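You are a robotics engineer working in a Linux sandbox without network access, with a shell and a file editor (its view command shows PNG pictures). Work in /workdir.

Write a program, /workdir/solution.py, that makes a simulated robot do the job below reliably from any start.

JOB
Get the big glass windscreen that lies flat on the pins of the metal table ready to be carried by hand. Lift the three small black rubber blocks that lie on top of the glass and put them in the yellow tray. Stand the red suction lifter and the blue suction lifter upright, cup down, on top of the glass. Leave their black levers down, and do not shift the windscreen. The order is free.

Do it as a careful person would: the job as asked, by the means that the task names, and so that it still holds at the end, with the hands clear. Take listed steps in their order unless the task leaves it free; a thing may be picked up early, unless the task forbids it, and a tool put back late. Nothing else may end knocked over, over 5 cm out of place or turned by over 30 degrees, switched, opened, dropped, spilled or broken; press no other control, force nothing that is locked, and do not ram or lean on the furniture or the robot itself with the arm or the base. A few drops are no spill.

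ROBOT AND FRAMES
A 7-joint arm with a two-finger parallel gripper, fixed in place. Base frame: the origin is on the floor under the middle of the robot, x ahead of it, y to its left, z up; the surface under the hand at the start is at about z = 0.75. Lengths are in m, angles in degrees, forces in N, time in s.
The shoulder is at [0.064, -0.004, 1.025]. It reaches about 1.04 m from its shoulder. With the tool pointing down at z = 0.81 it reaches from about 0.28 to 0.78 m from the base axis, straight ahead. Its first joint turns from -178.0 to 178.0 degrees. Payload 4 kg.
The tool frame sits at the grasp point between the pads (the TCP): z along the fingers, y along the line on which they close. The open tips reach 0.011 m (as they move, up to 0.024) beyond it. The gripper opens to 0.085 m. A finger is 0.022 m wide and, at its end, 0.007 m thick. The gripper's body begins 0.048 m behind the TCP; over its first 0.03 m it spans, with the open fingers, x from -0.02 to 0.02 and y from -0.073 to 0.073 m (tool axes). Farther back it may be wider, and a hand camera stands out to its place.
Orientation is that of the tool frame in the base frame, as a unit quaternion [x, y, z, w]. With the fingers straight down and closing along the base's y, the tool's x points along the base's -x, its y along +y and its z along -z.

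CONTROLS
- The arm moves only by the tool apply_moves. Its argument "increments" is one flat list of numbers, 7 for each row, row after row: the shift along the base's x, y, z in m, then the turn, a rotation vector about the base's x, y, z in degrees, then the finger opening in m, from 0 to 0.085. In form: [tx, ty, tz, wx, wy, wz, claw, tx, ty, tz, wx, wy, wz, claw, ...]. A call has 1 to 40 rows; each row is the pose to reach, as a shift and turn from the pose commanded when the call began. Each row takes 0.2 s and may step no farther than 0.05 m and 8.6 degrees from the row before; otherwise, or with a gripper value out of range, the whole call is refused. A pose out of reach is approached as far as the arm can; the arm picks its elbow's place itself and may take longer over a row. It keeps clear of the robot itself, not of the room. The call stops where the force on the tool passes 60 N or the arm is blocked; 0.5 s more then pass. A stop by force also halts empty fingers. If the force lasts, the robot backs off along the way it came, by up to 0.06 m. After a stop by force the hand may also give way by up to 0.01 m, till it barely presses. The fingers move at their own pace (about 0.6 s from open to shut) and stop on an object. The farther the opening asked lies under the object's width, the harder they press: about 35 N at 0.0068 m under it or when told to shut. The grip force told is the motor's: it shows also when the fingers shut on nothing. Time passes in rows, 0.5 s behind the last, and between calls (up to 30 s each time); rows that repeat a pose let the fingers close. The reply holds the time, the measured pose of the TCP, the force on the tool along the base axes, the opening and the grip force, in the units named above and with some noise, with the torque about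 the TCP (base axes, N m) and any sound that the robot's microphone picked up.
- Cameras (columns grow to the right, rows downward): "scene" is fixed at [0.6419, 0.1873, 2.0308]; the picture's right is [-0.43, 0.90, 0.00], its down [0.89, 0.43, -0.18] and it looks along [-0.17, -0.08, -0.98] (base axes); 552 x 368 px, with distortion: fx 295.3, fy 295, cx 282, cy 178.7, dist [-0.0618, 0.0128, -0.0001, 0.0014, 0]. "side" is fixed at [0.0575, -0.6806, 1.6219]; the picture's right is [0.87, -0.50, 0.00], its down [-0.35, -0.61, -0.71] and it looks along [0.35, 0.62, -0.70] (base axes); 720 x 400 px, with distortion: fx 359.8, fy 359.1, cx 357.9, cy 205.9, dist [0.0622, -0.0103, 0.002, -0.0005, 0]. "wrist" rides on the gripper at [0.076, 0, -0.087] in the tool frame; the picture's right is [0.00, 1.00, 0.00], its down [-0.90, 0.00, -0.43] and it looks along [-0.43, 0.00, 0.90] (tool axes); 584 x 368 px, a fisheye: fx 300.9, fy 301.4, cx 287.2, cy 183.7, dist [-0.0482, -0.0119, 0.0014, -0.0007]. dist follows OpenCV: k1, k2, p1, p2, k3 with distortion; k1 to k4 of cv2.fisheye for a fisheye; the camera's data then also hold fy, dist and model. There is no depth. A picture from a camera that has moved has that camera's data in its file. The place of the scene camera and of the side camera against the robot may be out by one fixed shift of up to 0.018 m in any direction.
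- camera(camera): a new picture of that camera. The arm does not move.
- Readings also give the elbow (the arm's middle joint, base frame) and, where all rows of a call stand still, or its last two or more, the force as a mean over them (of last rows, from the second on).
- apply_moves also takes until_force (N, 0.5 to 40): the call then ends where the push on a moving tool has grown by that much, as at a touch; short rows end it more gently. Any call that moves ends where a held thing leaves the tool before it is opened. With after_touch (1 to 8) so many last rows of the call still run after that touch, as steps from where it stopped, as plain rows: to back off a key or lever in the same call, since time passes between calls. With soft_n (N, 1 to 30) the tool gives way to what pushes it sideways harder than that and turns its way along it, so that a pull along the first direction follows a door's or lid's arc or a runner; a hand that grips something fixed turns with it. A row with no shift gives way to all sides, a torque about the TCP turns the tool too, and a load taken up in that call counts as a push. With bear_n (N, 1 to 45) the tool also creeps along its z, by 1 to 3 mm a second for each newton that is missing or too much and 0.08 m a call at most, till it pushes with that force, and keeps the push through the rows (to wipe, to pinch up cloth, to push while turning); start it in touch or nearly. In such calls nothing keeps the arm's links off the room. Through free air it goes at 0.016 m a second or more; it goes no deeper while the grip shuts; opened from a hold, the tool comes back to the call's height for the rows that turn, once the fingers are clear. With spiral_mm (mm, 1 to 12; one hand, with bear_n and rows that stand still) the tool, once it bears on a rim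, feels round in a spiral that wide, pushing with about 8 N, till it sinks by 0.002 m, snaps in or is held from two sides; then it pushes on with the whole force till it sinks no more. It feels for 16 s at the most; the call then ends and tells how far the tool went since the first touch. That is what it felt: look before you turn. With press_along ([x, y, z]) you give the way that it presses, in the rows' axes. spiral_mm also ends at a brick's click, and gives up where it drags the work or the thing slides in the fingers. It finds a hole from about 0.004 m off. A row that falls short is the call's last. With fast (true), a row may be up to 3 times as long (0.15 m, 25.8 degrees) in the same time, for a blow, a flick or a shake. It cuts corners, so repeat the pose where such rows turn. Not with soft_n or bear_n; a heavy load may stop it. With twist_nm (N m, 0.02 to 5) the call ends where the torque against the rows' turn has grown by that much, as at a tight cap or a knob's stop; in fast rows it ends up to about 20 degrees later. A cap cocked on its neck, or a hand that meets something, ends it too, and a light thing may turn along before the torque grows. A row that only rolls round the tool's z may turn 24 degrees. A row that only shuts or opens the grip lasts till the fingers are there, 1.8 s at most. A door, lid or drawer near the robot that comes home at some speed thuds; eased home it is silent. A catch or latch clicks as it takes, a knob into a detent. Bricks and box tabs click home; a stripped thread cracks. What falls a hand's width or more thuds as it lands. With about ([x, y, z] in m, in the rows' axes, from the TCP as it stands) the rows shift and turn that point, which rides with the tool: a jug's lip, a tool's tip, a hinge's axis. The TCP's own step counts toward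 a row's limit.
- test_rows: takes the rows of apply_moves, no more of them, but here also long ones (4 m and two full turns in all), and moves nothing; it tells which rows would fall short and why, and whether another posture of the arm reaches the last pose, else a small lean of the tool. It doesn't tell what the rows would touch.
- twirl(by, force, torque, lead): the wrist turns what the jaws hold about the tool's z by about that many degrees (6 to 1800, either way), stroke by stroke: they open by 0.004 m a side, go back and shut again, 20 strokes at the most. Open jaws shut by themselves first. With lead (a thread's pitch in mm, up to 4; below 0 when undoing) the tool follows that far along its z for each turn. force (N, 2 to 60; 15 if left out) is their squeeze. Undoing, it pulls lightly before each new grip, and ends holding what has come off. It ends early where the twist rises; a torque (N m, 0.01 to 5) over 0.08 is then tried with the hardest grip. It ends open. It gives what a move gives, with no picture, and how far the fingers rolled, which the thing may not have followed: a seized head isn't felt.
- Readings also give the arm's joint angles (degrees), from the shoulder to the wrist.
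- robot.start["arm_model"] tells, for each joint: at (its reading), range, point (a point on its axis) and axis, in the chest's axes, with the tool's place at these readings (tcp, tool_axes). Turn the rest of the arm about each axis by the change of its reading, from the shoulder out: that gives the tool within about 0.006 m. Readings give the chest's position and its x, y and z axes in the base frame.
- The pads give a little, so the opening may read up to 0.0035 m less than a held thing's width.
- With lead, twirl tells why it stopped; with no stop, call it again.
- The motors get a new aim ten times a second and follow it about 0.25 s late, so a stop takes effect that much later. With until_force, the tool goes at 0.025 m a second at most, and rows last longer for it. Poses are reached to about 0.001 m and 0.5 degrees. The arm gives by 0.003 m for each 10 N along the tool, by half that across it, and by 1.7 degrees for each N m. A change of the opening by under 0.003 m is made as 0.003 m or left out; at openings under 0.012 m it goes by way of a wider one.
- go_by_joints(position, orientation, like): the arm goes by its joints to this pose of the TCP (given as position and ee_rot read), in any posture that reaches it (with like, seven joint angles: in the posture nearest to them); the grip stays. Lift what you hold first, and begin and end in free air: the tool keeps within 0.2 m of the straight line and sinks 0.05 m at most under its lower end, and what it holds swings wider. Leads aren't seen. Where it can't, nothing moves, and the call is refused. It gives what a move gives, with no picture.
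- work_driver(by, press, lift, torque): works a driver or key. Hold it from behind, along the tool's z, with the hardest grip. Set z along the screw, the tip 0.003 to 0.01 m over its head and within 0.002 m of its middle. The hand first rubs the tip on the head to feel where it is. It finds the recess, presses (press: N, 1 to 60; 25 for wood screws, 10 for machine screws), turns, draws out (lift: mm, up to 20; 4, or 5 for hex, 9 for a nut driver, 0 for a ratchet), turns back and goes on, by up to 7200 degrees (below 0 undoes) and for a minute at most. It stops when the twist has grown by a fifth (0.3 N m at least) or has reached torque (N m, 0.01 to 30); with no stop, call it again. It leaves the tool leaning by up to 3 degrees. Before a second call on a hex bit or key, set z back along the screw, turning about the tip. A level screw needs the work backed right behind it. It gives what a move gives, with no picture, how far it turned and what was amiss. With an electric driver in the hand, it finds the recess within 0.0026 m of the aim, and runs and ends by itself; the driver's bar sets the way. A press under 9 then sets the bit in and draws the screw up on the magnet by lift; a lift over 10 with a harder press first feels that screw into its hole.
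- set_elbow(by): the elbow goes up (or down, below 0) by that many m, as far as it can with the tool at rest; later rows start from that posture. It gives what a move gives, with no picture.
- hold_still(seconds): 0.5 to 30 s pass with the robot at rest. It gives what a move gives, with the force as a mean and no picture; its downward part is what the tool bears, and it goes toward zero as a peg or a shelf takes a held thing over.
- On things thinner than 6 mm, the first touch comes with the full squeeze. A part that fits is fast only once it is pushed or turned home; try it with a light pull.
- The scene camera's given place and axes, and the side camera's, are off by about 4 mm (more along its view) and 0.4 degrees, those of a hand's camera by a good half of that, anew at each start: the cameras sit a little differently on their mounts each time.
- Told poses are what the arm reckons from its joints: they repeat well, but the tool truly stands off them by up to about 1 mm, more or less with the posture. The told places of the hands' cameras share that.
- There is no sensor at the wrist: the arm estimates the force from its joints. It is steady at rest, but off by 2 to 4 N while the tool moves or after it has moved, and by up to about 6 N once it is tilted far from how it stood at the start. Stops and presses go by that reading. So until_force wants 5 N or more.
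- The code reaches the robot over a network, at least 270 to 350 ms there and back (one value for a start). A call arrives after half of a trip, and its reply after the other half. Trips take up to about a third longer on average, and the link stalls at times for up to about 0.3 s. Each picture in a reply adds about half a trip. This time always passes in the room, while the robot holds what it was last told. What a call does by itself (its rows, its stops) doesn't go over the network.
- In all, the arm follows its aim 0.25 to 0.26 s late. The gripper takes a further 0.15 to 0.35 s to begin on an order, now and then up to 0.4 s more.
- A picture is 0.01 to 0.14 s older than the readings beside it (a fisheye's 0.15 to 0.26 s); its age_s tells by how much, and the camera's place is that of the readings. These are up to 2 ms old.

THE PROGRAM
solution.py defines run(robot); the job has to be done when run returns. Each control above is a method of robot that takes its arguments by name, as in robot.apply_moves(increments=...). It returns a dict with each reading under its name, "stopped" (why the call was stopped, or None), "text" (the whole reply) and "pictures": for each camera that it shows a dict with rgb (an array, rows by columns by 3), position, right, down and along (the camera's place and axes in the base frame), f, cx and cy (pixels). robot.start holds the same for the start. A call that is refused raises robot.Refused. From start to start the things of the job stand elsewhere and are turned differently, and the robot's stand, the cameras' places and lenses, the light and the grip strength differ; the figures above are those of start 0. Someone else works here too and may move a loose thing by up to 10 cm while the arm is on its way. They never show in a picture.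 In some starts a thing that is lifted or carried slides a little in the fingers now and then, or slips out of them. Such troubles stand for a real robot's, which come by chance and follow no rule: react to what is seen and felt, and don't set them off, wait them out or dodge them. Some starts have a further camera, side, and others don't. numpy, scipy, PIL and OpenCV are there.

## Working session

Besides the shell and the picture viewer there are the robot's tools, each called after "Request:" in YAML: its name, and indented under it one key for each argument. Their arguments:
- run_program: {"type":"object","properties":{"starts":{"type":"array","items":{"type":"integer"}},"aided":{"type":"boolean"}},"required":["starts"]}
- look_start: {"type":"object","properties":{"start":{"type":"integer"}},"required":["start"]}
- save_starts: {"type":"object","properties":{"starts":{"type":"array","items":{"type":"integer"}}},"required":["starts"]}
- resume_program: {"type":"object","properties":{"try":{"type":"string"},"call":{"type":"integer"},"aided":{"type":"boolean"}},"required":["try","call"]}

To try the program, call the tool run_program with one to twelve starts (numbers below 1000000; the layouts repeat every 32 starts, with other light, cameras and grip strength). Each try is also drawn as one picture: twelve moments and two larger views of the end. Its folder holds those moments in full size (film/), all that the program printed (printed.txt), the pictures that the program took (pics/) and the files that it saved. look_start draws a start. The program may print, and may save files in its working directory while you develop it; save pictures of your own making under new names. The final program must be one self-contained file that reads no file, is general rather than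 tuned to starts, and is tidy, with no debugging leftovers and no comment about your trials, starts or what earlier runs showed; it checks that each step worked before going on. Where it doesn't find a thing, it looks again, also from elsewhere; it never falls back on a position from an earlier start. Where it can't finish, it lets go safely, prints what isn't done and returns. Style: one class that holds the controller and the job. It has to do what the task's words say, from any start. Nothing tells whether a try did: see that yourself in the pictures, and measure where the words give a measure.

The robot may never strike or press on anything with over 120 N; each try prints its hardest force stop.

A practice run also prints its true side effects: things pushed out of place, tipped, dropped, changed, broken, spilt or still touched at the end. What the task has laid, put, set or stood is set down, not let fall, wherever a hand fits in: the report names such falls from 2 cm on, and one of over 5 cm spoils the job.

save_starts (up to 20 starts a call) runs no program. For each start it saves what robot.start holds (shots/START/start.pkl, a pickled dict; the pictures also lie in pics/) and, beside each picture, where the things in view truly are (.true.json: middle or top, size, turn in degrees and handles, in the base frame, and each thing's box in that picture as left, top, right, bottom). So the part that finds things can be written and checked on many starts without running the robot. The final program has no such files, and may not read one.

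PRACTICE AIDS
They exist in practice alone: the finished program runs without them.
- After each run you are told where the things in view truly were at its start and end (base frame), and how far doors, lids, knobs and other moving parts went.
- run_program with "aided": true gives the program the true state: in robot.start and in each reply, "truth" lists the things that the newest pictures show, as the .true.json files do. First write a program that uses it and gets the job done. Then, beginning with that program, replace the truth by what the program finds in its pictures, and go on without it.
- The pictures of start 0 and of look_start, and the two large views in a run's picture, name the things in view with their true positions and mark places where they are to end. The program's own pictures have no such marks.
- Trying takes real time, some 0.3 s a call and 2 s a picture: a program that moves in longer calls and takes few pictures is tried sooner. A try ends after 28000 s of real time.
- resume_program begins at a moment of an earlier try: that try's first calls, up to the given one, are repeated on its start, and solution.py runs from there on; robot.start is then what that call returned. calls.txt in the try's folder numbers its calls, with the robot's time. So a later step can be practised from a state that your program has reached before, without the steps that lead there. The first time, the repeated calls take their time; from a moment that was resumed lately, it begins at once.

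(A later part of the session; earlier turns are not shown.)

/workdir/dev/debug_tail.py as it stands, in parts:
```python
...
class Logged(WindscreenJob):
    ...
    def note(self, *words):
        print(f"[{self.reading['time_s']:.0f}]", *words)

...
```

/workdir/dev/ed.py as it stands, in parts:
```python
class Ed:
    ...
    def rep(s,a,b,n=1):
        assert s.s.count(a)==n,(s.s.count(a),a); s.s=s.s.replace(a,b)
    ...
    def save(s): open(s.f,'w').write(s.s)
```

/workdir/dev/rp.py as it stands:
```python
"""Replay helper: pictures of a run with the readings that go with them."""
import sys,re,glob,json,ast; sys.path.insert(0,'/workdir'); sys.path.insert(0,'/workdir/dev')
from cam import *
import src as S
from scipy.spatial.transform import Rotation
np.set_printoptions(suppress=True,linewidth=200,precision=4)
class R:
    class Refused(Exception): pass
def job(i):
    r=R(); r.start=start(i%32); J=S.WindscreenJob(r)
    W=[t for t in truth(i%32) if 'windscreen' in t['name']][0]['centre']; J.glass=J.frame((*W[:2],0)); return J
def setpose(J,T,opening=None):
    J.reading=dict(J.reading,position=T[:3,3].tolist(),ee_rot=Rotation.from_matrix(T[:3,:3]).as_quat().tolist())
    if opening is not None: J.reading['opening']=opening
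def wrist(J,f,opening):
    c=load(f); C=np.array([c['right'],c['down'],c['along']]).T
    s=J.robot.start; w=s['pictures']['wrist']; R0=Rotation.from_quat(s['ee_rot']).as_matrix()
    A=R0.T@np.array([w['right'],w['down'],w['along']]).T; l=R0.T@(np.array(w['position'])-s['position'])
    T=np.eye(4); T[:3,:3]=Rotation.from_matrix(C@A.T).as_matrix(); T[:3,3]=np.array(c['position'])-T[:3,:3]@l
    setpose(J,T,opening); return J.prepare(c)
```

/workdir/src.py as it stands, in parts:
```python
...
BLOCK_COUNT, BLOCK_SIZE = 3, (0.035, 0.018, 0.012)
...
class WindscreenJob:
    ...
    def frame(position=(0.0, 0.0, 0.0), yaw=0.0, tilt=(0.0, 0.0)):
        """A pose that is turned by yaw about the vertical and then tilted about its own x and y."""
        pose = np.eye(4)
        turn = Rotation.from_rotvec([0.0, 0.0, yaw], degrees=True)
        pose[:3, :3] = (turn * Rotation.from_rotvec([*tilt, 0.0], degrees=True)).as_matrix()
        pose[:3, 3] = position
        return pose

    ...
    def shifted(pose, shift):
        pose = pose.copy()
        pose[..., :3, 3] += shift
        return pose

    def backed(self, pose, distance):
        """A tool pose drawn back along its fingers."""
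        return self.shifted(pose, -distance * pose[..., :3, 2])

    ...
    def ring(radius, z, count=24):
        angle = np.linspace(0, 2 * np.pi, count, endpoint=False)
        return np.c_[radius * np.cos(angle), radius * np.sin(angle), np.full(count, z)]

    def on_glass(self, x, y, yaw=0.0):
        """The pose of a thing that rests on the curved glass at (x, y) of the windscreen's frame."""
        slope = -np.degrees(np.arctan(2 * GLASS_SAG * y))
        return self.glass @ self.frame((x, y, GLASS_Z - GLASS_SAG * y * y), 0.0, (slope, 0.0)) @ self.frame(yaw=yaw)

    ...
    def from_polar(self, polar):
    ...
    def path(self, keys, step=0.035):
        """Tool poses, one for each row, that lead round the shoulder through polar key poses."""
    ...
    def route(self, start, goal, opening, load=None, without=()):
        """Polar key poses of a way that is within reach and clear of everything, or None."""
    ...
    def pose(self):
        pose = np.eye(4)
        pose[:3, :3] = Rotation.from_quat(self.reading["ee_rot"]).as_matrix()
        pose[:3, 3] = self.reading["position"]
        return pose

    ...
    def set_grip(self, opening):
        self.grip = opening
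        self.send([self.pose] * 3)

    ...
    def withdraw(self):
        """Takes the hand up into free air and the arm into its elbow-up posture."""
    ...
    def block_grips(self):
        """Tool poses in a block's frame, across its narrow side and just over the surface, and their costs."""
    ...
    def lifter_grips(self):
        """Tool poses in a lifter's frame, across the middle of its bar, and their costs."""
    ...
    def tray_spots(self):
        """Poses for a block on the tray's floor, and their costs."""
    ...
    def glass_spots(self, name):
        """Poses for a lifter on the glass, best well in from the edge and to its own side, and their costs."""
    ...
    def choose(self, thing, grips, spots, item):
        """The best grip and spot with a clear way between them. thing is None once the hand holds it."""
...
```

```bash
cd /workdir/dev && nproc && cat > t7.py <<'E'
from rp import *
import time
from multiprocessing import Pool
balls=None
def one(seed):
    rng=np.random.default_rng(seed)
    J=job(seed%32); W=np.array([rng.choice([0.977,1.027]),rng.choice([-0.094,-0.044,0.006,0.056,0.106,0.156]),0]); J.glass=J.frame(W)
    def free(p,r):
        x,y,_=p-W
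        for c in S.ROLLERS+S.POSTS:
            if np.hypot(x-c[0],y-c[1])<r+0.04: return False
        if x>-0.513-r and -0.34-r<y<0.21+r: return False
        return np.hypot(*p[:2])>0.2+r*0.5
    while True:
        t=W+[rng.uniform(-.73,-.61),rng.uniform(-.4,.15),.75]
        r=W+[rng.uniform(-.74,-.52),rng.uniform(-.1,.56),.75]
        b=W+[rng.uniform(-.74,-.52),rng.uniform(-.73,-.2),.75]
        if free(t,.1) and free(r,.06) and free(b,.06) and min(np.linalg.norm(t-r),np.linalg.norm(t-b))>.19 and np.linalg.norm(r-b)>.3 and max(np.hypot(*r[:2]),np.hypot(*b[:2]))<0.83: break
    J.things={'tray':J.frame(t,rng.uniform(0,360)),'red':J.frame(r,rng.uniform(0,360)),'blue':J.frame(b,rng.uniform(0,360))}
    setpose(J,J.from_polar([(0,0.47,1.2,0,0,-20)])[0],0.046)
    out=[]
    item = {"name": "block", "widths": (0.008, 0.022), "opening": 0.046, "release": 0.03, "standoff": 0.09,
                "guard": 0.035, "balls": np.array([(x, 0.0, S.BLOCK_SIZE[2] / 2, 0.011) for x in (-0.008, 0.008)])}
    for x,y in ((-.347,-.036),(-.327,.064),(-.367,-.156)):
        try:
            g,p=J.choose(J.on_glass(x,y),J.block_grips(),J.tray_spots(),item); J.blocks['tray'].append(p@np.linalg.inv(g))
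        except RuntimeError as e: out.append('B')
    balls = [(*point, 0.016) for point in J.ring(0.045, 0.015, 12)]+[(0.0, -0.068, 0.039, 0.017), (-0.047, 0.0, .086, 0.013), (0.047, 0.0, .086, 0.013)]
    for n in S.LIFTERS:
        item = {"name": n, "opening": 0.052, "release": 0.046,"standoff": 0.11, "guard": 0.05, "balls": np.array(balls)}
        try:
            g,p=J.choose(J.things[n],J.lifter_grips(),J.glass_spots(n),item)
            if J.route(J.pose,J.backed(J.things[n]@g,0.11),0.052) is None: out.append(n+'-route')
            J.things[n]=p@np.linalg.inv(g)
        except RuntimeError as e: out.append((n,J.things[n][:2,3].round(2).tolist(),(J.things[n][:2,3]-W[:2]).round(2).tolist(),round(np.degrees(np.arctan2(J.things[n][1,0],J.things[n][0,0])))))
    return seed,W[:2].tolist(),t[:2].round(2).tolist(),out
if __name__=='__main__':
    with Pool(4) as P:
        res=P.map(one,range(int(sys.argv[1]),int(sys.argv[2])))
    bad=[r for r in res if r[3]]
    print(len(bad),'of',len(res))
    for r in bad: print(r)
E
time OMP_NUM_THREADS=1 OPENBLAS_NUM_THREADS=1 timeout 560 python t7.py 0 200
```

```text
2
0 of 200
real	3m58.265s
user	7m36.024s
sys	0m12.273s
```

```bash
cd /workdir && cat dev/ed.py && python - <<'E'
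import sys; sys.path.insert(0,'dev')
from ed import Ed
e=Ed()
e.rep('''        """Looks down on a rectangle (its pose and half sizes) from where the fingers hide the least of it."""
''','''        """Looks down on a rectangle (its pose and half sizes) from where the fingers hide the least of it."""
        if abs(self.reading["joint angles"][2]) > ELBOW_ROLL:
            self.withdraw()
''')
e.rep('''COLUMN_RADIUS = 0.07
''','''COLUMN_RADIUS = 0.07
ELBOW_ROLL = 65.0                               # beyond this the arm is brought back into its elbow-up posture
''')
e.save()
E
cat > dev/fault_tail.py <<'E'


class Faulty(Logged):
    count = 0
    plan = None

    def drop(self):
        self.note("INJECTED DROP of", self.held, "at", self.pose[:3, 3].round(3))
        held, self.held = self.held, None
        self.set_grip(0.04)
        self.held = held
        self.set_grip(0.0)

    def pick(self, item, *a):
        grip = super().pick(item, *a)
        self.count += 1
        self.plan = {1: "lift", 3: "view"}.get(self.count)
        if self.plan == "lift":
            self.plan = None
            self.drop()
        return grip

    def travel(self, goal):
        if self.plan == "view" and self.held:
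            self.plan = None
            mid = self.shifted(goal, np.array([0.03, 0.12, 0.0]))
            super().travel(mid)
            self.drop()
        super().travel(goal)


Logged = Faulty
E
cat src.py dev/debug_tail.py dev/fault_tail.py > solution.py; python -m py_compile solution.py
```

```text
class Ed:
    def __init__(s,f='/workdir/src.py'): s.f=f; s.s=open(f).read()
    def rep(s,a,b,n=1):
        assert s.s.count(a)==n,(s.s.count(a),a); s.s=s.s.replace(a,b)
    def between(s,a,b,new):
        i=s.s.index(a); j=s.s.index(b,i) if b else len(s.s); s.s=s.s[:i]+new+s.s[j:]
    def save(s): open(s.f,'w').write(s.s)
```

Request:
run_program:
  starts: [1,5,8]
  aided: true

```text
start 1: the program ran to its end; ended at 336 s after 142 calls; force stops 0; side effects: none; picture: runs/008_start1/film.png
truly, at the start (base frame, m): spacer block middle [0.68, 0.07, 0.982], turned 180.0 degrees; kit tray top [0.344, -0.163, 0.754], turned -79.0 degrees; spacer block middle [0.7, 0.17, 0.982], turned 180.0 degrees; spacer block middle [0.66, -0.051, 0.979], turned 180.0 degrees; suction lifter middle [0.307, 0.288, 0.798], turned 159.0 degrees; black-edged windscreen middle [1.027, 0.106, 0.937], turned 180.0 degrees; suction lifter middle [0.425, -0.415, 0.798], turned 161.0 degrees; far stop roller middle [0.544, -0.16, 0.901], turned to 0.0 degrees (shut 0.0, open 360.0); kit tray middle [0.344, -0.163, 0.767], turned -79.0 degrees; near stop roller middle [0.544, 0.21, 0.901], turned to 0.0 degrees (shut 0.0, open 360.0)
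truly, at the end (base frame, m): spacer block middle [0.37, -0.105, 0.76], turned -124.0 degrees; kit tray top [0.344, -0.163, 0.754], turned -79.0 degrees; spacer block middle [0.339, -0.139, 0.76], turned 55.0 degrees; spacer block middle [0.351, -0.192, 0.76], turned 11.0 degrees; suction lifter middle [0.789, 0.247, 1.023], turned -150.0 degrees; black-edged windscreen middle [1.027, 0.106, 0.937], turned 180.0 degrees; suction lifter middle [0.81, -0.079, 1.021], turned 151.0 degrees; far stop roller middle [0.544, -0.16, 0.901], turned to 0.0 degrees (shut 0.0, open 360.0); blue lifter lever middle [0.823, -0.055, 1.01], turned to -0.0 degrees (shut 0.0, open 52.0); near stop roller middle [0.544, 0.21, 0.901], turned to 0.0 degrees (shut 0.0, open 360.0)
truly, parts that move: far stop roller turns from 0 (shut) to 360 (open) degrees: 0 at the start, 0 to 0 on the way, 0 at the end; near stop roller turns from 0 (shut) to 360 (open) degrees: 0 at the start, 0 to 0 on the way, 0 at the end; blue lifter lever turns from 0 (shut) to 52 (open) degrees: -0 at the start, -0 to -0 on the way, -0 at the end; red lifter lever turns from 0 (shut) to 52 (open) degrees: -0 at the start, -0 to -0 on the way, -0 at the end
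Setback: the block slipped out of the fingers.
Setback: the block slipped out of the fingers.
Done: the blocks lie in the tray and both lifters stand on the glass.

start 5: the program ran to its end; ended at 878 s after 364 calls; force stops 0; side effects: spacer was dropped, not set down; spacer block was let fall 22 cm into its place; picture: runs/008_start5/film.png
truly, at the start (base frame, m): spacer block middle [0.68, 0.07, 0.982], turned 180.0 degrees; kit tray top [0.396, -0.031, 0.754], turned 79.0 degrees; spacer block middle [0.7, 0.17, 0.982], turned 180.0 degrees; spacer block middle [0.66, -0.051, 0.979], turned 180.0 degrees; suction lifter middle [0.418, 0.509, 0.798], turned -121.0 degrees; black-edged windscreen middle [1.027, 0.106, 0.937], turned 180.0 degrees; suction lifter middle [0.376, -0.307, 0.798], turned 64.0 degrees; far stop roller middle [0.544, -0.16, 0.901], turned to 0.0 degrees (shut 0.0, open 360.0); blue lifter lever middle [0.4, -0.319, 0.787], turned to -0.0 degrees (shut 0.0, open 52.0)
truly, at the end (base frame, m): spacer block middle [0.341, 0.101, 0.759], turned -115.0 degrees; kit tray top [0.396, -0.031, 0.754], turned 79.0 degrees; spacer block middle [0.391, -0.059, 0.76], turned -56.0 degrees; spacer block middle [0.401, -0.004, 0.76], turned 35.0 degrees; suction lifter middle [0.788, 0.248, 1.023], turned -121.0 degrees; black-edged windscreen middle [1.027, 0.106, 0.937], turned 180.0 degrees; suction lifter middle [0.807, -0.078, 1.021], turned -15.0 degrees; far stop roller middle [0.544, -0.16, 0.901], turned to 0.0 degrees (shut 0.0, open 360.0); blue lifter lever middle [0.8, -0.104, 1.008], turned to -0.0 degrees (shut 0.0, open 52.0); near stop roller middle [0.544, 0.21, 0.901], turned to 0.0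 degrees (shut 0.0, open 360.0); red lifter lever middle [0.765, 0.261, 1.01], turned to -0.0 degrees (shut 0.0, open 52.0)
truly, parts that move: far stop roller turns from 0 (shut) to 360 (open) degrees: 0 at the start, 0 to 0 on the way, 0 at the end; blue lifter lever turns from 0 (shut) to 52 (open) degrees: -0 at the start, -0 to -0 on the way, -0 at the end; near stop roller turns from 0 (shut) to 360 (open) degrees: 0 at the start, 0 to 0 on the way, 0 at the end; red lifter lever turns from 0 (shut) to 52 (open) degrees: -0 at the start, -0 to -0 on the way, -0 at the end
Setback: the block slipped out of the fingers.
Setback: the block slipped out of the fingers.
Setback: the block isn't where it was.
Setback: the block isn't where it was.
Setback: the block isn't where it was.
Setback: the block isn't where it was.
Setback: the blue lifter isn't where it was.
Setback: the block isn't where it was.
Setback: no way to carry the block was found.
Setback: the block isn't where it was.
Setback: no way to carry the block was found.
Setback: no way to carry the block was found.
Setback: the block isn't where it was.
Setback: the block isn't where it was.
Setback: no way to carry the block was found.
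Setback: the block isn't where it was.
Setback: no way to carry the block was found.
Setback: the block isn't where it was.
Setback: the block isn't where it was.
Setback: no way to carry the block was found.
Setback: the block isn't where it was.
Setback: no way to carry the block was found.
Setback: no way to carry the block was found.
Not done: only 2 of the 3 blocks were seen in the tray.

start 8: the program ran to its end; ended at 540 s after 212 calls; force stops 0; side effects: spacer was dropped, not set down; spacer block was let fall 22 cm into its place; picture: runs/008_start8/film.png
truly, at the start (base frame, m): spacer block middle [0.63, 0.12, 0.982], turned -180.0 degrees; kit tray top [0.284, -0.142, 0.754], turned 43.0 degrees; spacer block middle [0.65, 0.22, 0.982], turned 180.0 degrees; spacer block middle [0.61, 0.0, 0.979], turned -180.0 degrees; suction lifter middle [0.307, 0.208, 0.798], turned -97.0 degrees; black-edged windscreen middle [0.977, 0.156, 0.937], turned -180.0 degrees; suction lifter middle [0.264, -0.393, 0.798], turned -27.0 degrees; far stop roller middle [0.494, -0.11, 0.901], turned to 0.0 degrees (shut 0.0, open 360.0); near stop roller middle [0.494, 0.26, 0.901], turned to 0.0 degrees (shut 0.0, open 360.0)
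truly, at the end (base frame, m): spacer block middle [0.38, -0.129, 0.771], turned -62.0 degrees; kit tray top [0.284, -0.142, 0.754], turned 43.0 degrees; spacer block middle [0.261, -0.164, 0.76], turned 12.0 degrees; spacer block middle [0.303, -0.125, 0.76], turned -78.0 degrees; suction lifter middle [0.757, 0.296, 1.023], turned 29.0 degrees; black-edged windscreen middle [0.977, 0.156, 0.937], turned -180.0 degrees; suction lifter middle [0.774, -0.031, 1.021], turned 150.0 degrees; far stop roller middle [0.494, -0.11, 0.901], turned to 0.0 degrees (shut 0.0, open 360.0); blue lifter lever middle [0.788, -0.007, 1.01], turned to -0.0 degrees (shut 0.0, open 52.0); near stop roller middle [0.494, 0.26, 0.901], turned to 0.0 degrees (shut 0.0, open 360.0); red lifter lever middle [0.77, 0.272, 1.012], turned to -0.0 degrees (shut 0.0, open 52.0)
truly, parts that move: far stop roller turns from 0 (shut) to 360 (open) degrees: 0 at the start, 0 to 0 on the way, 0 at the end; near stop roller turns from 0 (shut) to 360 (open) degrees: 0 at the start, 0 to 0 on the way, 0 at the end; blue lifter lever turns from 0 (shut) to 52 (open) degrees: -0 at the start, -0 to -0 on the way, -0 at the end; red lifter lever turns from 0 (shut) to 52 (open) degrees: -0 at the start, -0 to -0 on the way, -0 at the end; centre button slides from 0 (shut) to 5 (open) mm: -0 at the start, -0 to -0 on the way, -0 at the end; release button slides from 0 (shut) to 5 (open) mm: -0 at the start, -0 to -0 on the way, -0 at the end; table power switch turns from 0 (shut) to 90 (open) degrees: 90 at the start, 90 to 90 on the way, 90 at the end
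Setback: the block slipped out of the fingers.
Setback: the block slipped out of the fingers.
Setback: the block isn't where it was.
Setback: no further block was found.
Setback: no further block was found.
Setback: no further block was found.
Not done: only 2 of the 3 blocks were seen in the tray.
```

```bash
cd /workdir && grep -n -A70 "INJECTED" runs/008_start5/log.txt | sed -n 72,160p | cut -c1-330
```

```text
108:[118] INJECTED DROP of block at [0.378 0.093 1.011]
109-[118] release at 0.2315 [0.8, -2.9, -0.7]
110-[120]   at [0.3783, 0.0926, 1.011] F [0.71, -2.79, -0.68] o 0.0396 0.0 q [23.5, -0.5, 3.6, 114.8, 5.0, 57.0, -27.5] apply_moves {} {'heard': 'thud'}
111-[122]   at [0.3783, 0.0926, 1.011] F [0.68, -2.79, -0.66] o 0.0 20.9 q [23.5, -0.5, 3.6, 114.8, 5.0, 57.0, -27.5] apply_moves {} {}
112-Setback: the block slipped out of the fingers.
113-[124]   at [0.492, 0.125, 1.2005] F [-0.8, -2.4, -0.6] o 0.0424 0.1 q [20.2, 8.1, 5.0, 71.3, -0.7, 85.5, 0.8] apply_moves {} {}
114-[126]   at [0.4919, 0.1251, 1.2] F [-1.1, -2.4, 0.2] o 0.0424 0.0 q [15.4, 8.2, -0.9, 71.2, 0.4, 85.5, -0.2] go_by_joints {} {}
115-[129]   at [0.3863, -0.1226, 0.9989] F [0.6, 0.1, 0.2] o 0.0424 0.1 q [-55.5, 17.1, -25.4, 100.9, -11.2, 72.6, 119.4] apply_moves {} {}
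116-[129]   see tray True [([0.3952, -0.03, 0.75], 78.8, 0.978, 1.0)]
117-[129]   see blue True [([0.3744, -0.3056, 0.75], -57.3, 0.927, 0.8)]
118-[129]   see blocks tray 1 [([0.3898, -0.059, 0.754], 124.2, 0.986, 1.0), ([0.316, -0.1105, 0.754], 141.9, 0.593, 1.0), ([0.316, -0.1105, 0.754], 141.9, 0.593, 1.0), ([0.3186, -0.1089, 0.754], -17.1, 0.686, 1.0), ([0.3186, -0.1089, 0.754], -17.1, 0.686, 1.0), ([0.3146, -0.1076, 0.754], 136.4, 0.706, 1.0), ([0.3146, -0.1076, 0
119-[132]   at [0.3799, 0.006, 0.9684] F [0.9, 1.1, -0.7] o 0.0424 0.1 q [-43.8, 13.4, -31.7, 113.0, -14.2, 61.3, 111.1] apply_moves {} {}
120-[132]   see tray False [([0.3951, -0.0325, 0.75], 78.7, 0.981, 0.74)]
121-[132]   see blocks table 1 [([0.3417, 0.1013, 0.75], 69.2, 0.881, 1.0), ([0.3417, 0.1013, 0.75], 69.2, 0.881, 1.0), ([0.3413, 0.1007, 0.75], 64.6, 0.972, 1.0), ([0.6465, 0.1445, 0.75], 13.6, 0.565, 1.0), ([0.6465, 0.1445, 0.75], 13.6, 0.565, 1.0), ([0.648, 0.1437, 0.75], -176.8, 0.645, 1.0), ([0.648, 0.1437, 0.75], -176.8, 0
122-[132] choice block [20.68, 0.3, 0.78, 43.91, 0.0, 20.0] [0.83, 0.34, 0.78, 92.95, -0.0, 20.0]
123-[137]   at [0.3584, 0.1349, 0.8617] F [0.9, -1.8, 1.8] o 0.0463 0.0 q [28.5, 30.2, -7.7, 109.2, 16.0, 59.8, 18.6] apply_moves {} {}
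124-[137]   see tray False [([0.3965, -0.0334, 0.75], 79.4, 0.989, 0.64)]
125-[137]   see blocks table 0 [([0.3556, 0.0832, 0.75], -177.3, 0.591, 1.0), ([0.3517, 0.0834, 0.75], -174.8, 0.604, 1.0), ([0.3605, 0.0856, 0.75], -1.7, 0.563, 1.0), ([0.3597, 0.0863, 0.75], 179.0, 0.575, 1.0), ([0.3671, 0.1046, 0.75], -1.5, 0.376, 1.0), ([0.3671, 0.1046, 0.75], -1.5, 0.376, 1.0), ([0.3044, -0.14, 0.75], 74.2,
126-Setback: the block isn't where it was.
127-[141]   at [0.47, 0.1851, 1.2001] F [-0.1, -0.2, -1.0] o 0.0463 0.1 q [20.2, 8.1, -4.6, 71.4, 0.6, 85.1, -0.5] apply_moves {} {}
128-[142]   at [0.4703, 0.1851, 1.2002] F [0.4, -1.1, -1.2] o 0.0463 0.1 q [24.4, 8.4, 0.6, 71.0, -0.3, 85.7, 0.4] go_by_joints {} {}
129-[147]   at [0.3991, 0.017, 1.0108] F [0.4, -0.5, -1.3] o 0.0463 0.0 q [23.3, 8.7, 14.0, 104.9, 8.0, 69.7, -107.6] apply_moves {} {}
130-[147]   see tray True [([0.3955, -0.0324, 0.75], 78.9, 0.981, 1.0)]
131-[147]   see blocks tray 1 [([0.39, -0.0603, 0.754], 124.6, 0.989, 1.0), ([0.3147, -0.1126, 0.754], 143.6, 0.632, 1.0), ([0.3147, -0.1126, 0.754], 143.6, 0.632, 1.0), ([0.316, -0.1127, 0.754], 150.2, 0.675, 1.0), ([0.316, -0.1127, 0.754], 150.2, 0.675, 1.0), ([0.3142, -0.1063, 0.754], 159.9, 0.674, 1.0), ([0.3142, -0.1063, 0.
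132-[152]   at [0.6125, 0.0952, 1.186] F [0.2, -1.7, -2.1] o 0.0463 0.0 q [13.4, 21.1, 0.2, 57.9, 6.6, 82.2, -20.5] apply_moves {} {}
133-[152]   see tray False [([0.3983, -0.0304, 0.75], 78.6, 0.989, 0.21)]
134-[152]   see blue False [([0.3718, -0.2998, 0.75], 68.4, 0.872, 0.32)]
135-[152]   see blocks glass 2 [([0.66, -0.0505, 0.9739], 0.7, 0.958, 1.0), ([0.7896, 0.4894, 0.9577], 81.3, 0.888, 1.0), ([0.7896, 0.4894, 0.9577], 81.3, 0.888, 1.0), ([0.7879, 0.4849, 0.9581], 87.8, 0.939, 1.0), ([0.7879, 0.4849, 0.9581], 87.8, 0.939, 1.0), ([0.7806, 0.459, 0.9606], 91.8, 0.845, 1.0), ([0.7806, 0.459, 0.9606],
136-[152] choice block [-4.95, 0.6, 1.0, 5.58, 2.31, -5.04] [-0.67, 0.34, 0.78, -145.4, -0.0, -5.0]
137-[156]   at [0.6502, -0.0556, 1.0882] F [0.0, -0.1, -1.1] o 0.0463 0.1 q [-7.6, 37.1, -1.2, 46.4, -2.4, 91.6, 7.0] apply_moves {} {}
138-[156]   see tray True [([0.3696, -0.0245, 0.75], 89.1, 0.91, 0.78)]
139-[156]   see red False [([0.4186, 0.5355, 0.75], -20.9, 0.57, 1.0)]
140-[156]   see blocks glass 1 [([0.6597, -0.051, 0.9739], 0.1, 0.984, 1.0)]
141-[156] choice block [-4.99, 0.6, 1.0, 4.96, 2.32, -5.02] [0.35, 0.31, 0.78, 133.79, 0.0, -5.0]
142-[159]   at [0.655, -0.0524, 1.0341] F [0.7, -0.5, -0.8] o 0.0463 0.1 q [-7.0, 37.9, -1.0, 54.8, -2.0, 82.7, 6.4] apply_moves {} {}
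143-[159]   see tray False [([0.3081, -0.0402, 0.75], 92.1, 0.791, 0.68)]
144-[159]   see red False [([0.3673, 0.7125, 0.75], 111.7, 0.81, 0.2), ([0.594, 0.2838, 0.9728], 42.8, 0.651, 0.05)]
145-[159]   see blocks glass 1 [([0.6596, -0.0511, 0.9739], 179.4, 0.98, 1.0)]
146-[162]   at [0.6574, -0.0516, 0.9994] F [-0.2, -1.3, -0.4] o 0.0463 0.0 q [-7.1, 38.5, -1.1, 60.0, -2.3, 76.5, 6.2] apply_moves {'until_force': 9.0} {}
147-[164]   at [0.6575, -0.0518, 0.9995] F [-0.32, -1.29, -0.45] o 0.0168 25.9 q [-7.1, 38.6, -1.1, 60.0, -2.3, 76.5, 6.3] apply_moves {} {}
148-[166]   at [0.6575, -0.052, 1.0294] F [-0.9, -0.8, -1.7] o 0.0168 25.7 q [-7.1, 38.0, -1.0, 55.4, -2.3, 81.6, 6.0] apply_moves {} {}
149-        truth in hand spacer block [ 0.0007 -0.0012  0.0196] 3 [1.004, 1.016]
150-[171]   at [0.3732, 0.0224, 1.011] F [0.7, -0.9, 0.7] o 0.0168 25.6 q [22.1, 5.2, 10.0, 108.8, 9.0, 69.3, -110.4] apply_moves {} {}
151-        truth in hand spacer block [-0.     -0.0001  0.0203] 4 [0.984, 0.999]
152-        truth in hand spacer block [ 0.0001 -0.0001  0.0193] 4 [0.984, 0.999]
153-[171]   see tray True [([0.3957, -0.0317, 0.75], 78.9, 0.978, 1.0)]
154-[171]   see blocks tray 1 [([0.3897, -0.0604, 0.754], 124.3, 0.99, 1.0), ([0.317, -0.1128, 0.754], 146.7, 0.684, 1.0), ([0.317, -0.1128, 0.754], 146.7, 0.684, 1.0), ([0.3186, -0.1129, 0.754], 154.4, 0.756, 1.0), ([0.3186, -0.1129, 0.754], 154.4, 0.756, 1.0), ([0.3152, -0.1065, 0.754], -0.8, 0.717, 1.0), ([0.3152, -0.1065, 0.
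155-[171] choice block None [-0.59, 0.34, 0.78, -145.24, 0.11, -5.15]
156-[175]   at [0.4022, -0.004, 0.8293] F [0.3, -0.1, 1.0] o 0.0168 26.3 q [15.2, 27.5, 17.9, 119.9, -7.9, 38.2, -138.3] apply_moves {} {}
157-        truth in hand spacer block [0.0006 0.0005 0.0194] 0 [0.804, 0.816]
158-        truth in hand kit tray [ 0.0144 -0.0185  0.064 ] 0 [0.75, 0.785]
159-        truth in hand spacer block [0.0006 0.0005 0.0194] 0 [0.804, 0.816]
160-        truth in hand kit tray [ 0.0144 -0.0185  0.064 ] 0 [0.75, 0.785]
161-[175] tray stays 0.99125314
162-[179]   at [0.4022, -0.0037, 0.7798] F [0.2, -1.5, 2.1] o 0.0168 25.8 q [13.3, 34.4, 15.6, 122.0, -11.3, 29.5, -135.6] apply_moves {'until_force': 7.0} {'stopped': "stopped in row 15: the force on the tool changed by as much as was asked; the commanded pose now lies on the row's line, as far along as the tool got", 'stopped 
163-        truth in hand spacer block [ 0.0384 -0.0393  0.0236] 0 [0.754, 0.766]
164-        truth in hand spacer block [0.0001 0.001  0.0199] 0 [0.754, 0.766]
165-        truth in hand kit tray [ 0.0192 -0.019   0.0147] 0 [0.75, 0.785]
166-[179] release at 0.0001 [0.2, -1.5, 2.1]
167-[181]   at [0.4024, -0.0036, 0.7798] F [0.58, -1.28, 1.16] o 0.0295 0.0 q [13.3, 34.4, 15.6, 121.9, -11.3, 29.5, -135.6] apply_moves {} {}
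168-[184]   at [0.4073, -0.0004, 0.8394] F [-0.5, -0.6, -1.6] o 0.0295 0.0 q [16.9, 26.8, 19.5, 118.4, -8.2, 40.7, -138.3] apply_moves {} {}
169-[186]   at [0.4003, 0.0158, 1.0111] F [0.5, -2.1, -0.4] o 0.0295 0.0 q [22.1, 8.6, 12.6, 105.0, 8.3, 69.5, -108.1] apply_moves {} {}
170-[186]   see tray True [([0.3957, -0.0317, 0.75], 78.6, 0.974, 0.99)]
171-[186]   see blocks tray 2 [([0.3999, -0.0059, 0.754], 33.5, 0.988, 1.0), ([0.3899, -0.0601, 0.754], 123.4, 0.988, 1.0), ([0.4817, 0.0422, 0.754], 122.9, 0.676, 1.0), ([0.4817, 0.0422, 0.754], 122.9, 0.676, 1.0), ([0.4805, 0.0421, 0.754], 125.6, 0.703, 1.0), ([0.4805, 0.0421, 0.754], 125.6, 0.703, 1.0), ([0.4759, 0.0398, 0.75
172-[192]   at [0.6122, 0.0947, 1.1862] F [0.3, -1.2, -0.6] o 0.0295 0.1 q [12.9, 21.1, -1.0, 58.0, 7.6, 82.2, -21.1] apply_moves {} {}
173-[192]   see tray False [([0.3798, -0.0071, 0.75], 171.0, 0.926, 0.02)]
174-[192]   see blue False [([0.3773, -0.3038, 0.75], 61.3, 0.896, 0.66)]
175-[192]   see blocks glass 0 [([0.767, -0.2628, 0.9595], 104.8, 0.618, 1.0), ([0.767, -0.2628, 0.9595], 104.8, 0.618, 1.0), ([0.7659, -0.2617, 0.9596], 94.9, 0.707, 1.0), ([0.7659, -0.2617, 0.9596], 94.9, 0.707, 1.0), ([0.7627, -0.2513, 0.9606], 96.3, 0.613, 1.0), ([0.7627, -0.2513, 0.9606], 96.3, 0.613, 1.0)]
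176-[195]   at [0.6087, 0.3594, 1.1593] F [0.4, -3.1, -3.2] o 0.0295 0.1 q [42.3, 32.6, -0.5, 48.5, 21.2, 77.5, -45.6] apply_moves {} {}
177-[195]   see tray False [([0.3993, -0.023, 0.75], 78.8, 0.997, 0.09)]
178-[195]   see blue False [([0.3774, -0.3036, 0.75], 59.4, 0.981, 0.61)]
```

View /workdir/runs/008_start5/film.png

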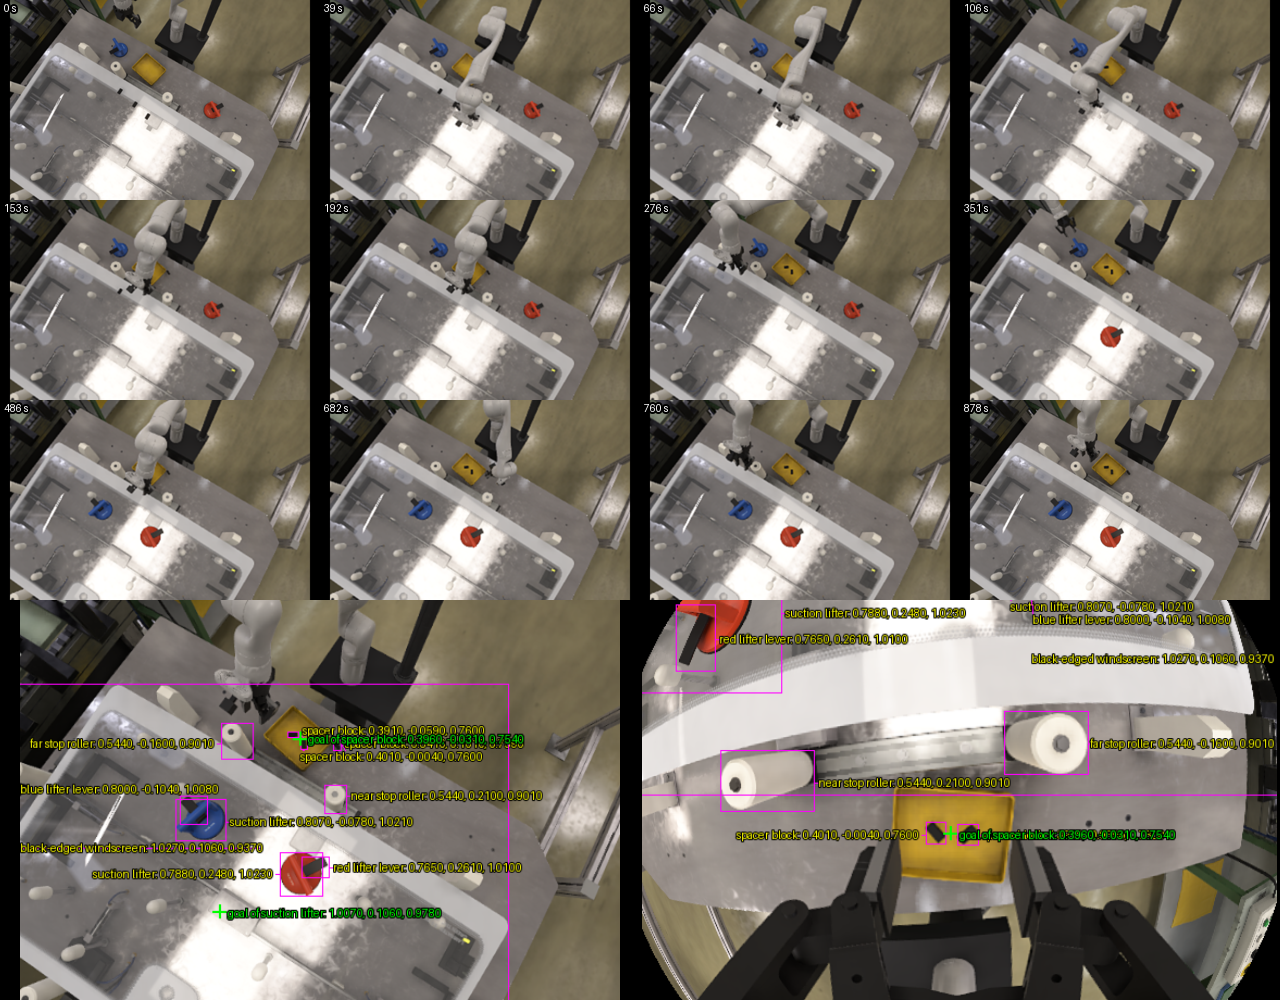

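```bash
cd /workdir && ls runs/008_start5/pics | head -60 | tr '\n' ' '; grep -n camera runs/008_start5/calls.txt | sed -n 14,26p; grep -n "Setback\|choice block" runs/008_start5/log.txt | cut -c1-200
```

```text
000_scene.json 000_scene.png 000_side.json 000_side.png 000_wrist.json 000_wrist.png 003_wrist.json 003_wrist.png 005_wrist.json 005_wrist.png 008_wrist.json 008_wrist.png 011_wrist.json 011_wrist.png 013_wrist.json 013_wrist.png 016_wrist.json 016_wrist.png 018_wrist.json 018_wrist.png 030_wrist.json 030_wrist.png 033_wrist.json 033_wrist.png 036_wrist.json 036_wrist.png 038_wrist.json 038_wrist.png 045_wrist.json 045_wrist.png 048_wrist.json 048_wrist.png 054_wrist.json 054_wrist.png 058_wrist.json 058_wrist.png 060_wrist.json 060_wrist.png 063_wrist.json 063_wrist.png 076_wrist.json 076_wrist.png 079_wrist.json 079_wrist.png 081_wrist.json 081_wrist.png 086_wrist.json 086_wrist.png 089_wrist.json 089_wrist.png 091_wrist.json 091_wrist.png 093_wrist.json 093_wrist.png 100_wrist.json 100_wrist.png 102_wrist.json 102_wrist.png 108_wrist.json 108_wrist.png 41:41 93.4 s camera
43:43 99.2 s camera
45:45 103.0 s camera
47:47 106.2 s camera
57:57 129.7 s camera
59:59 132.9 s camera
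61:61 137.3 s camera
65:65 147.7 s camera
67:67 152.8 s camera
69:69 156.2 s camera
71:71 158.9 s camera
76:76 171.7 s camera
78:78 175.4 s camera
27:[24] choice block [14.79, 0.66, 1.0, -14.83, -0.96, -9.99] [-10.65, 0.34, 0.78, 134.99, 0.0, -10.0]
30:[27] choice block [14.84, 0.66, 1.0, -15.18, -0.96, -10.0] [-10.65, 0.34, 0.78, 134.99, 0.0, -10.0]
42:Setback: the block slipped out of the fingers.
53:[53] choice block [14.91, 0.66, 1.0, -19.62, -0.96, -10.07] [-10.33, 0.34, 0.78, 133.96, 0.0, -10.0]
57:[59] choice block [14.83, 0.66, 1.0, -14.4, -0.96, -9.99] [-10.33, 0.34, 0.78, 133.96, 0.0, -10.0]
71:[75] choice block None [-10.77, 0.34, 0.78, 134.82, -0.08, -9.99]
92:[99] choice block [6.34, 0.62, 1.0, -6.23, 0.53, -5.0] [-0.56, 0.34, 0.78, -145.85, -0.0, -5.0]
97:[103] choice block [6.33, 0.62, 1.0, -6.96, 0.53, -5.0] [-0.56, 0.34, 0.78, -145.85, -0.0, -5.0]
112:Setback: the block slipped out of the fingers.
122:[132] choice block [20.68, 0.3, 0.78, 43.91, 0.0, 20.0] [0.83, 0.34, 0.78, 92.95, -0.0, 20.0]
126:Setback: the block isn't where it was.
136:[152] choice block [-4.95, 0.6, 1.0, 5.58, 2.31, -5.04] [-0.67, 0.34, 0.78, -145.4, -0.0, -5.0]
141:[156] choice block [-4.99, 0.6, 1.0, 4.96, 2.32, -5.02] [0.35, 0.31, 0.78, 133.79, 0.0, -5.0]
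155:[171] choice block None [-0.59, 0.34, 0.78, -145.24, 0.11, -5.15]
189:[205] choice block [20.44, 0.31, 0.78, 47.32, 0.0, 20.0] [4.53, 0.32, 0.78, -60.93, -0.0, 20.0]
193:[210] choice block [-30.03, 0.28, 0.78, 101.11, -0.0, -20.0] [4.53, 0.32, 0.78, 119.07, 0.0, -20.0]
197:Setback: the block isn't where it was.
222:[246] choice block [20.46, 0.31, 0.78, 46.22, -0.0, 20.0] [4.51, 0.32, 0.78, -60.95, -0.0, 20.0]
226:Setback: the block isn't where it was.
250:[281] choice block [20.49, 0.31, 0.78, 46.55, -0.0, 20.0] [4.5, 0.32, 0.78, -60.87, 0.0, 20.0]
254:[286] choice block [-29.79, 0.28, 0.78, 101.88, 0.0, -15.0] [4.8, 0.32, 0.78, 118.84, -0.0, -15.0]
258:Setback: the block isn't where it was.
297:Setback: the blue lifter isn't where it was.
352:[438] choice block [20.45, 0.3, 0.78, 45.7, 0.0, 20.0] [4.51, 0.32, 0.78, -61.03, -0.0, 20.0]
356:[443] choice block [-30.43, 0.28, 0.78, 103.32, 0.0, -20.0] [4.51, 0.32, 0.78, 118.97, 0.0, -20.0]
360:Setback: the block isn't where it was.
375:Setback: no way to carry the block was found.
399:[501] choice block [20.49, 0.31, 0.78, 46.25, 0.0, 20.0] [4.57, 0.32, 0.78, -60.98, 0.0, 20.0]
403:[506] choice block [-29.52, 0.28, 0.78, 101.8, 0.0, -15.0] [4.86, 0.32, 0.78, 118.72, 0.0, -15.0]
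407:Setback: the block isn't where it was.
418:Setback: no way to carry the block was found.
433:Setback: no way to carry the block was found.
457:[570] choice block [20.47, 0.31, 0.78, 45.85, 0.0, 20.0] [4.49, 0.32, 0.78, -60.74, -0.0, 20.0]
461:[575] choice block [-30.1, 0.28, 0.78, 105.33, 0.0, -15.0] [4.79, 0.32, 0.78, 118.97, -0.0, -15.0]
465:Setback: the block isn't where it was.
488:[609] choice block [20.44, 0.31, 0.78, 45.78, 0.0, 20.0] [4.46, 0.32, 0.78, -60.68, -0.0, 20.0]
492:[614] choice block [-30.14, 0.28, 0.78, 107.84, 0.0, -20.0] [4.46, 0.32, 0.78, 119.32, 0.0, -20.0]
496:Setback: the block isn't where it was.
511:Setback: no way to carry the block was found.
543:[677] choice block [20.65, 0.31, 0.78, 44.53, 0.0, 20.0] [4.27, 0.32, 0.78, -60.67, -0.0, 20.0]
547:Setback: the block isn't where it was.
562:Setback: no way to carry the block was found.
586:[732] choice block [20.42, 0.31, 0.78, 45.94, 0.0, 20.0] [4.57, 0.32, 0.78, -60.88, -0.0, 20.0]
590:Setback: the block isn't where it was.
614:[765] choice block [20.38, 0.3, 0.78, 45.54, 0.0, 15.0] [-14.49, 0.31, 0.78, 48.04, 0.0, 15.0]
618:Setback: the block isn't where it was.
633:Setback: no way to carry the block was found.
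657:[817] choice block [20.65, 0.3, 0.78, 44.5, -0.0, 20.0] [4.3, 0.32, 0.78, -60.62, 0.0, 20.0]
661:Setback: the block isn't where it was.
676:Setback: no way to carry the block was found.
691:Setback: no way to carry the block was found.
```

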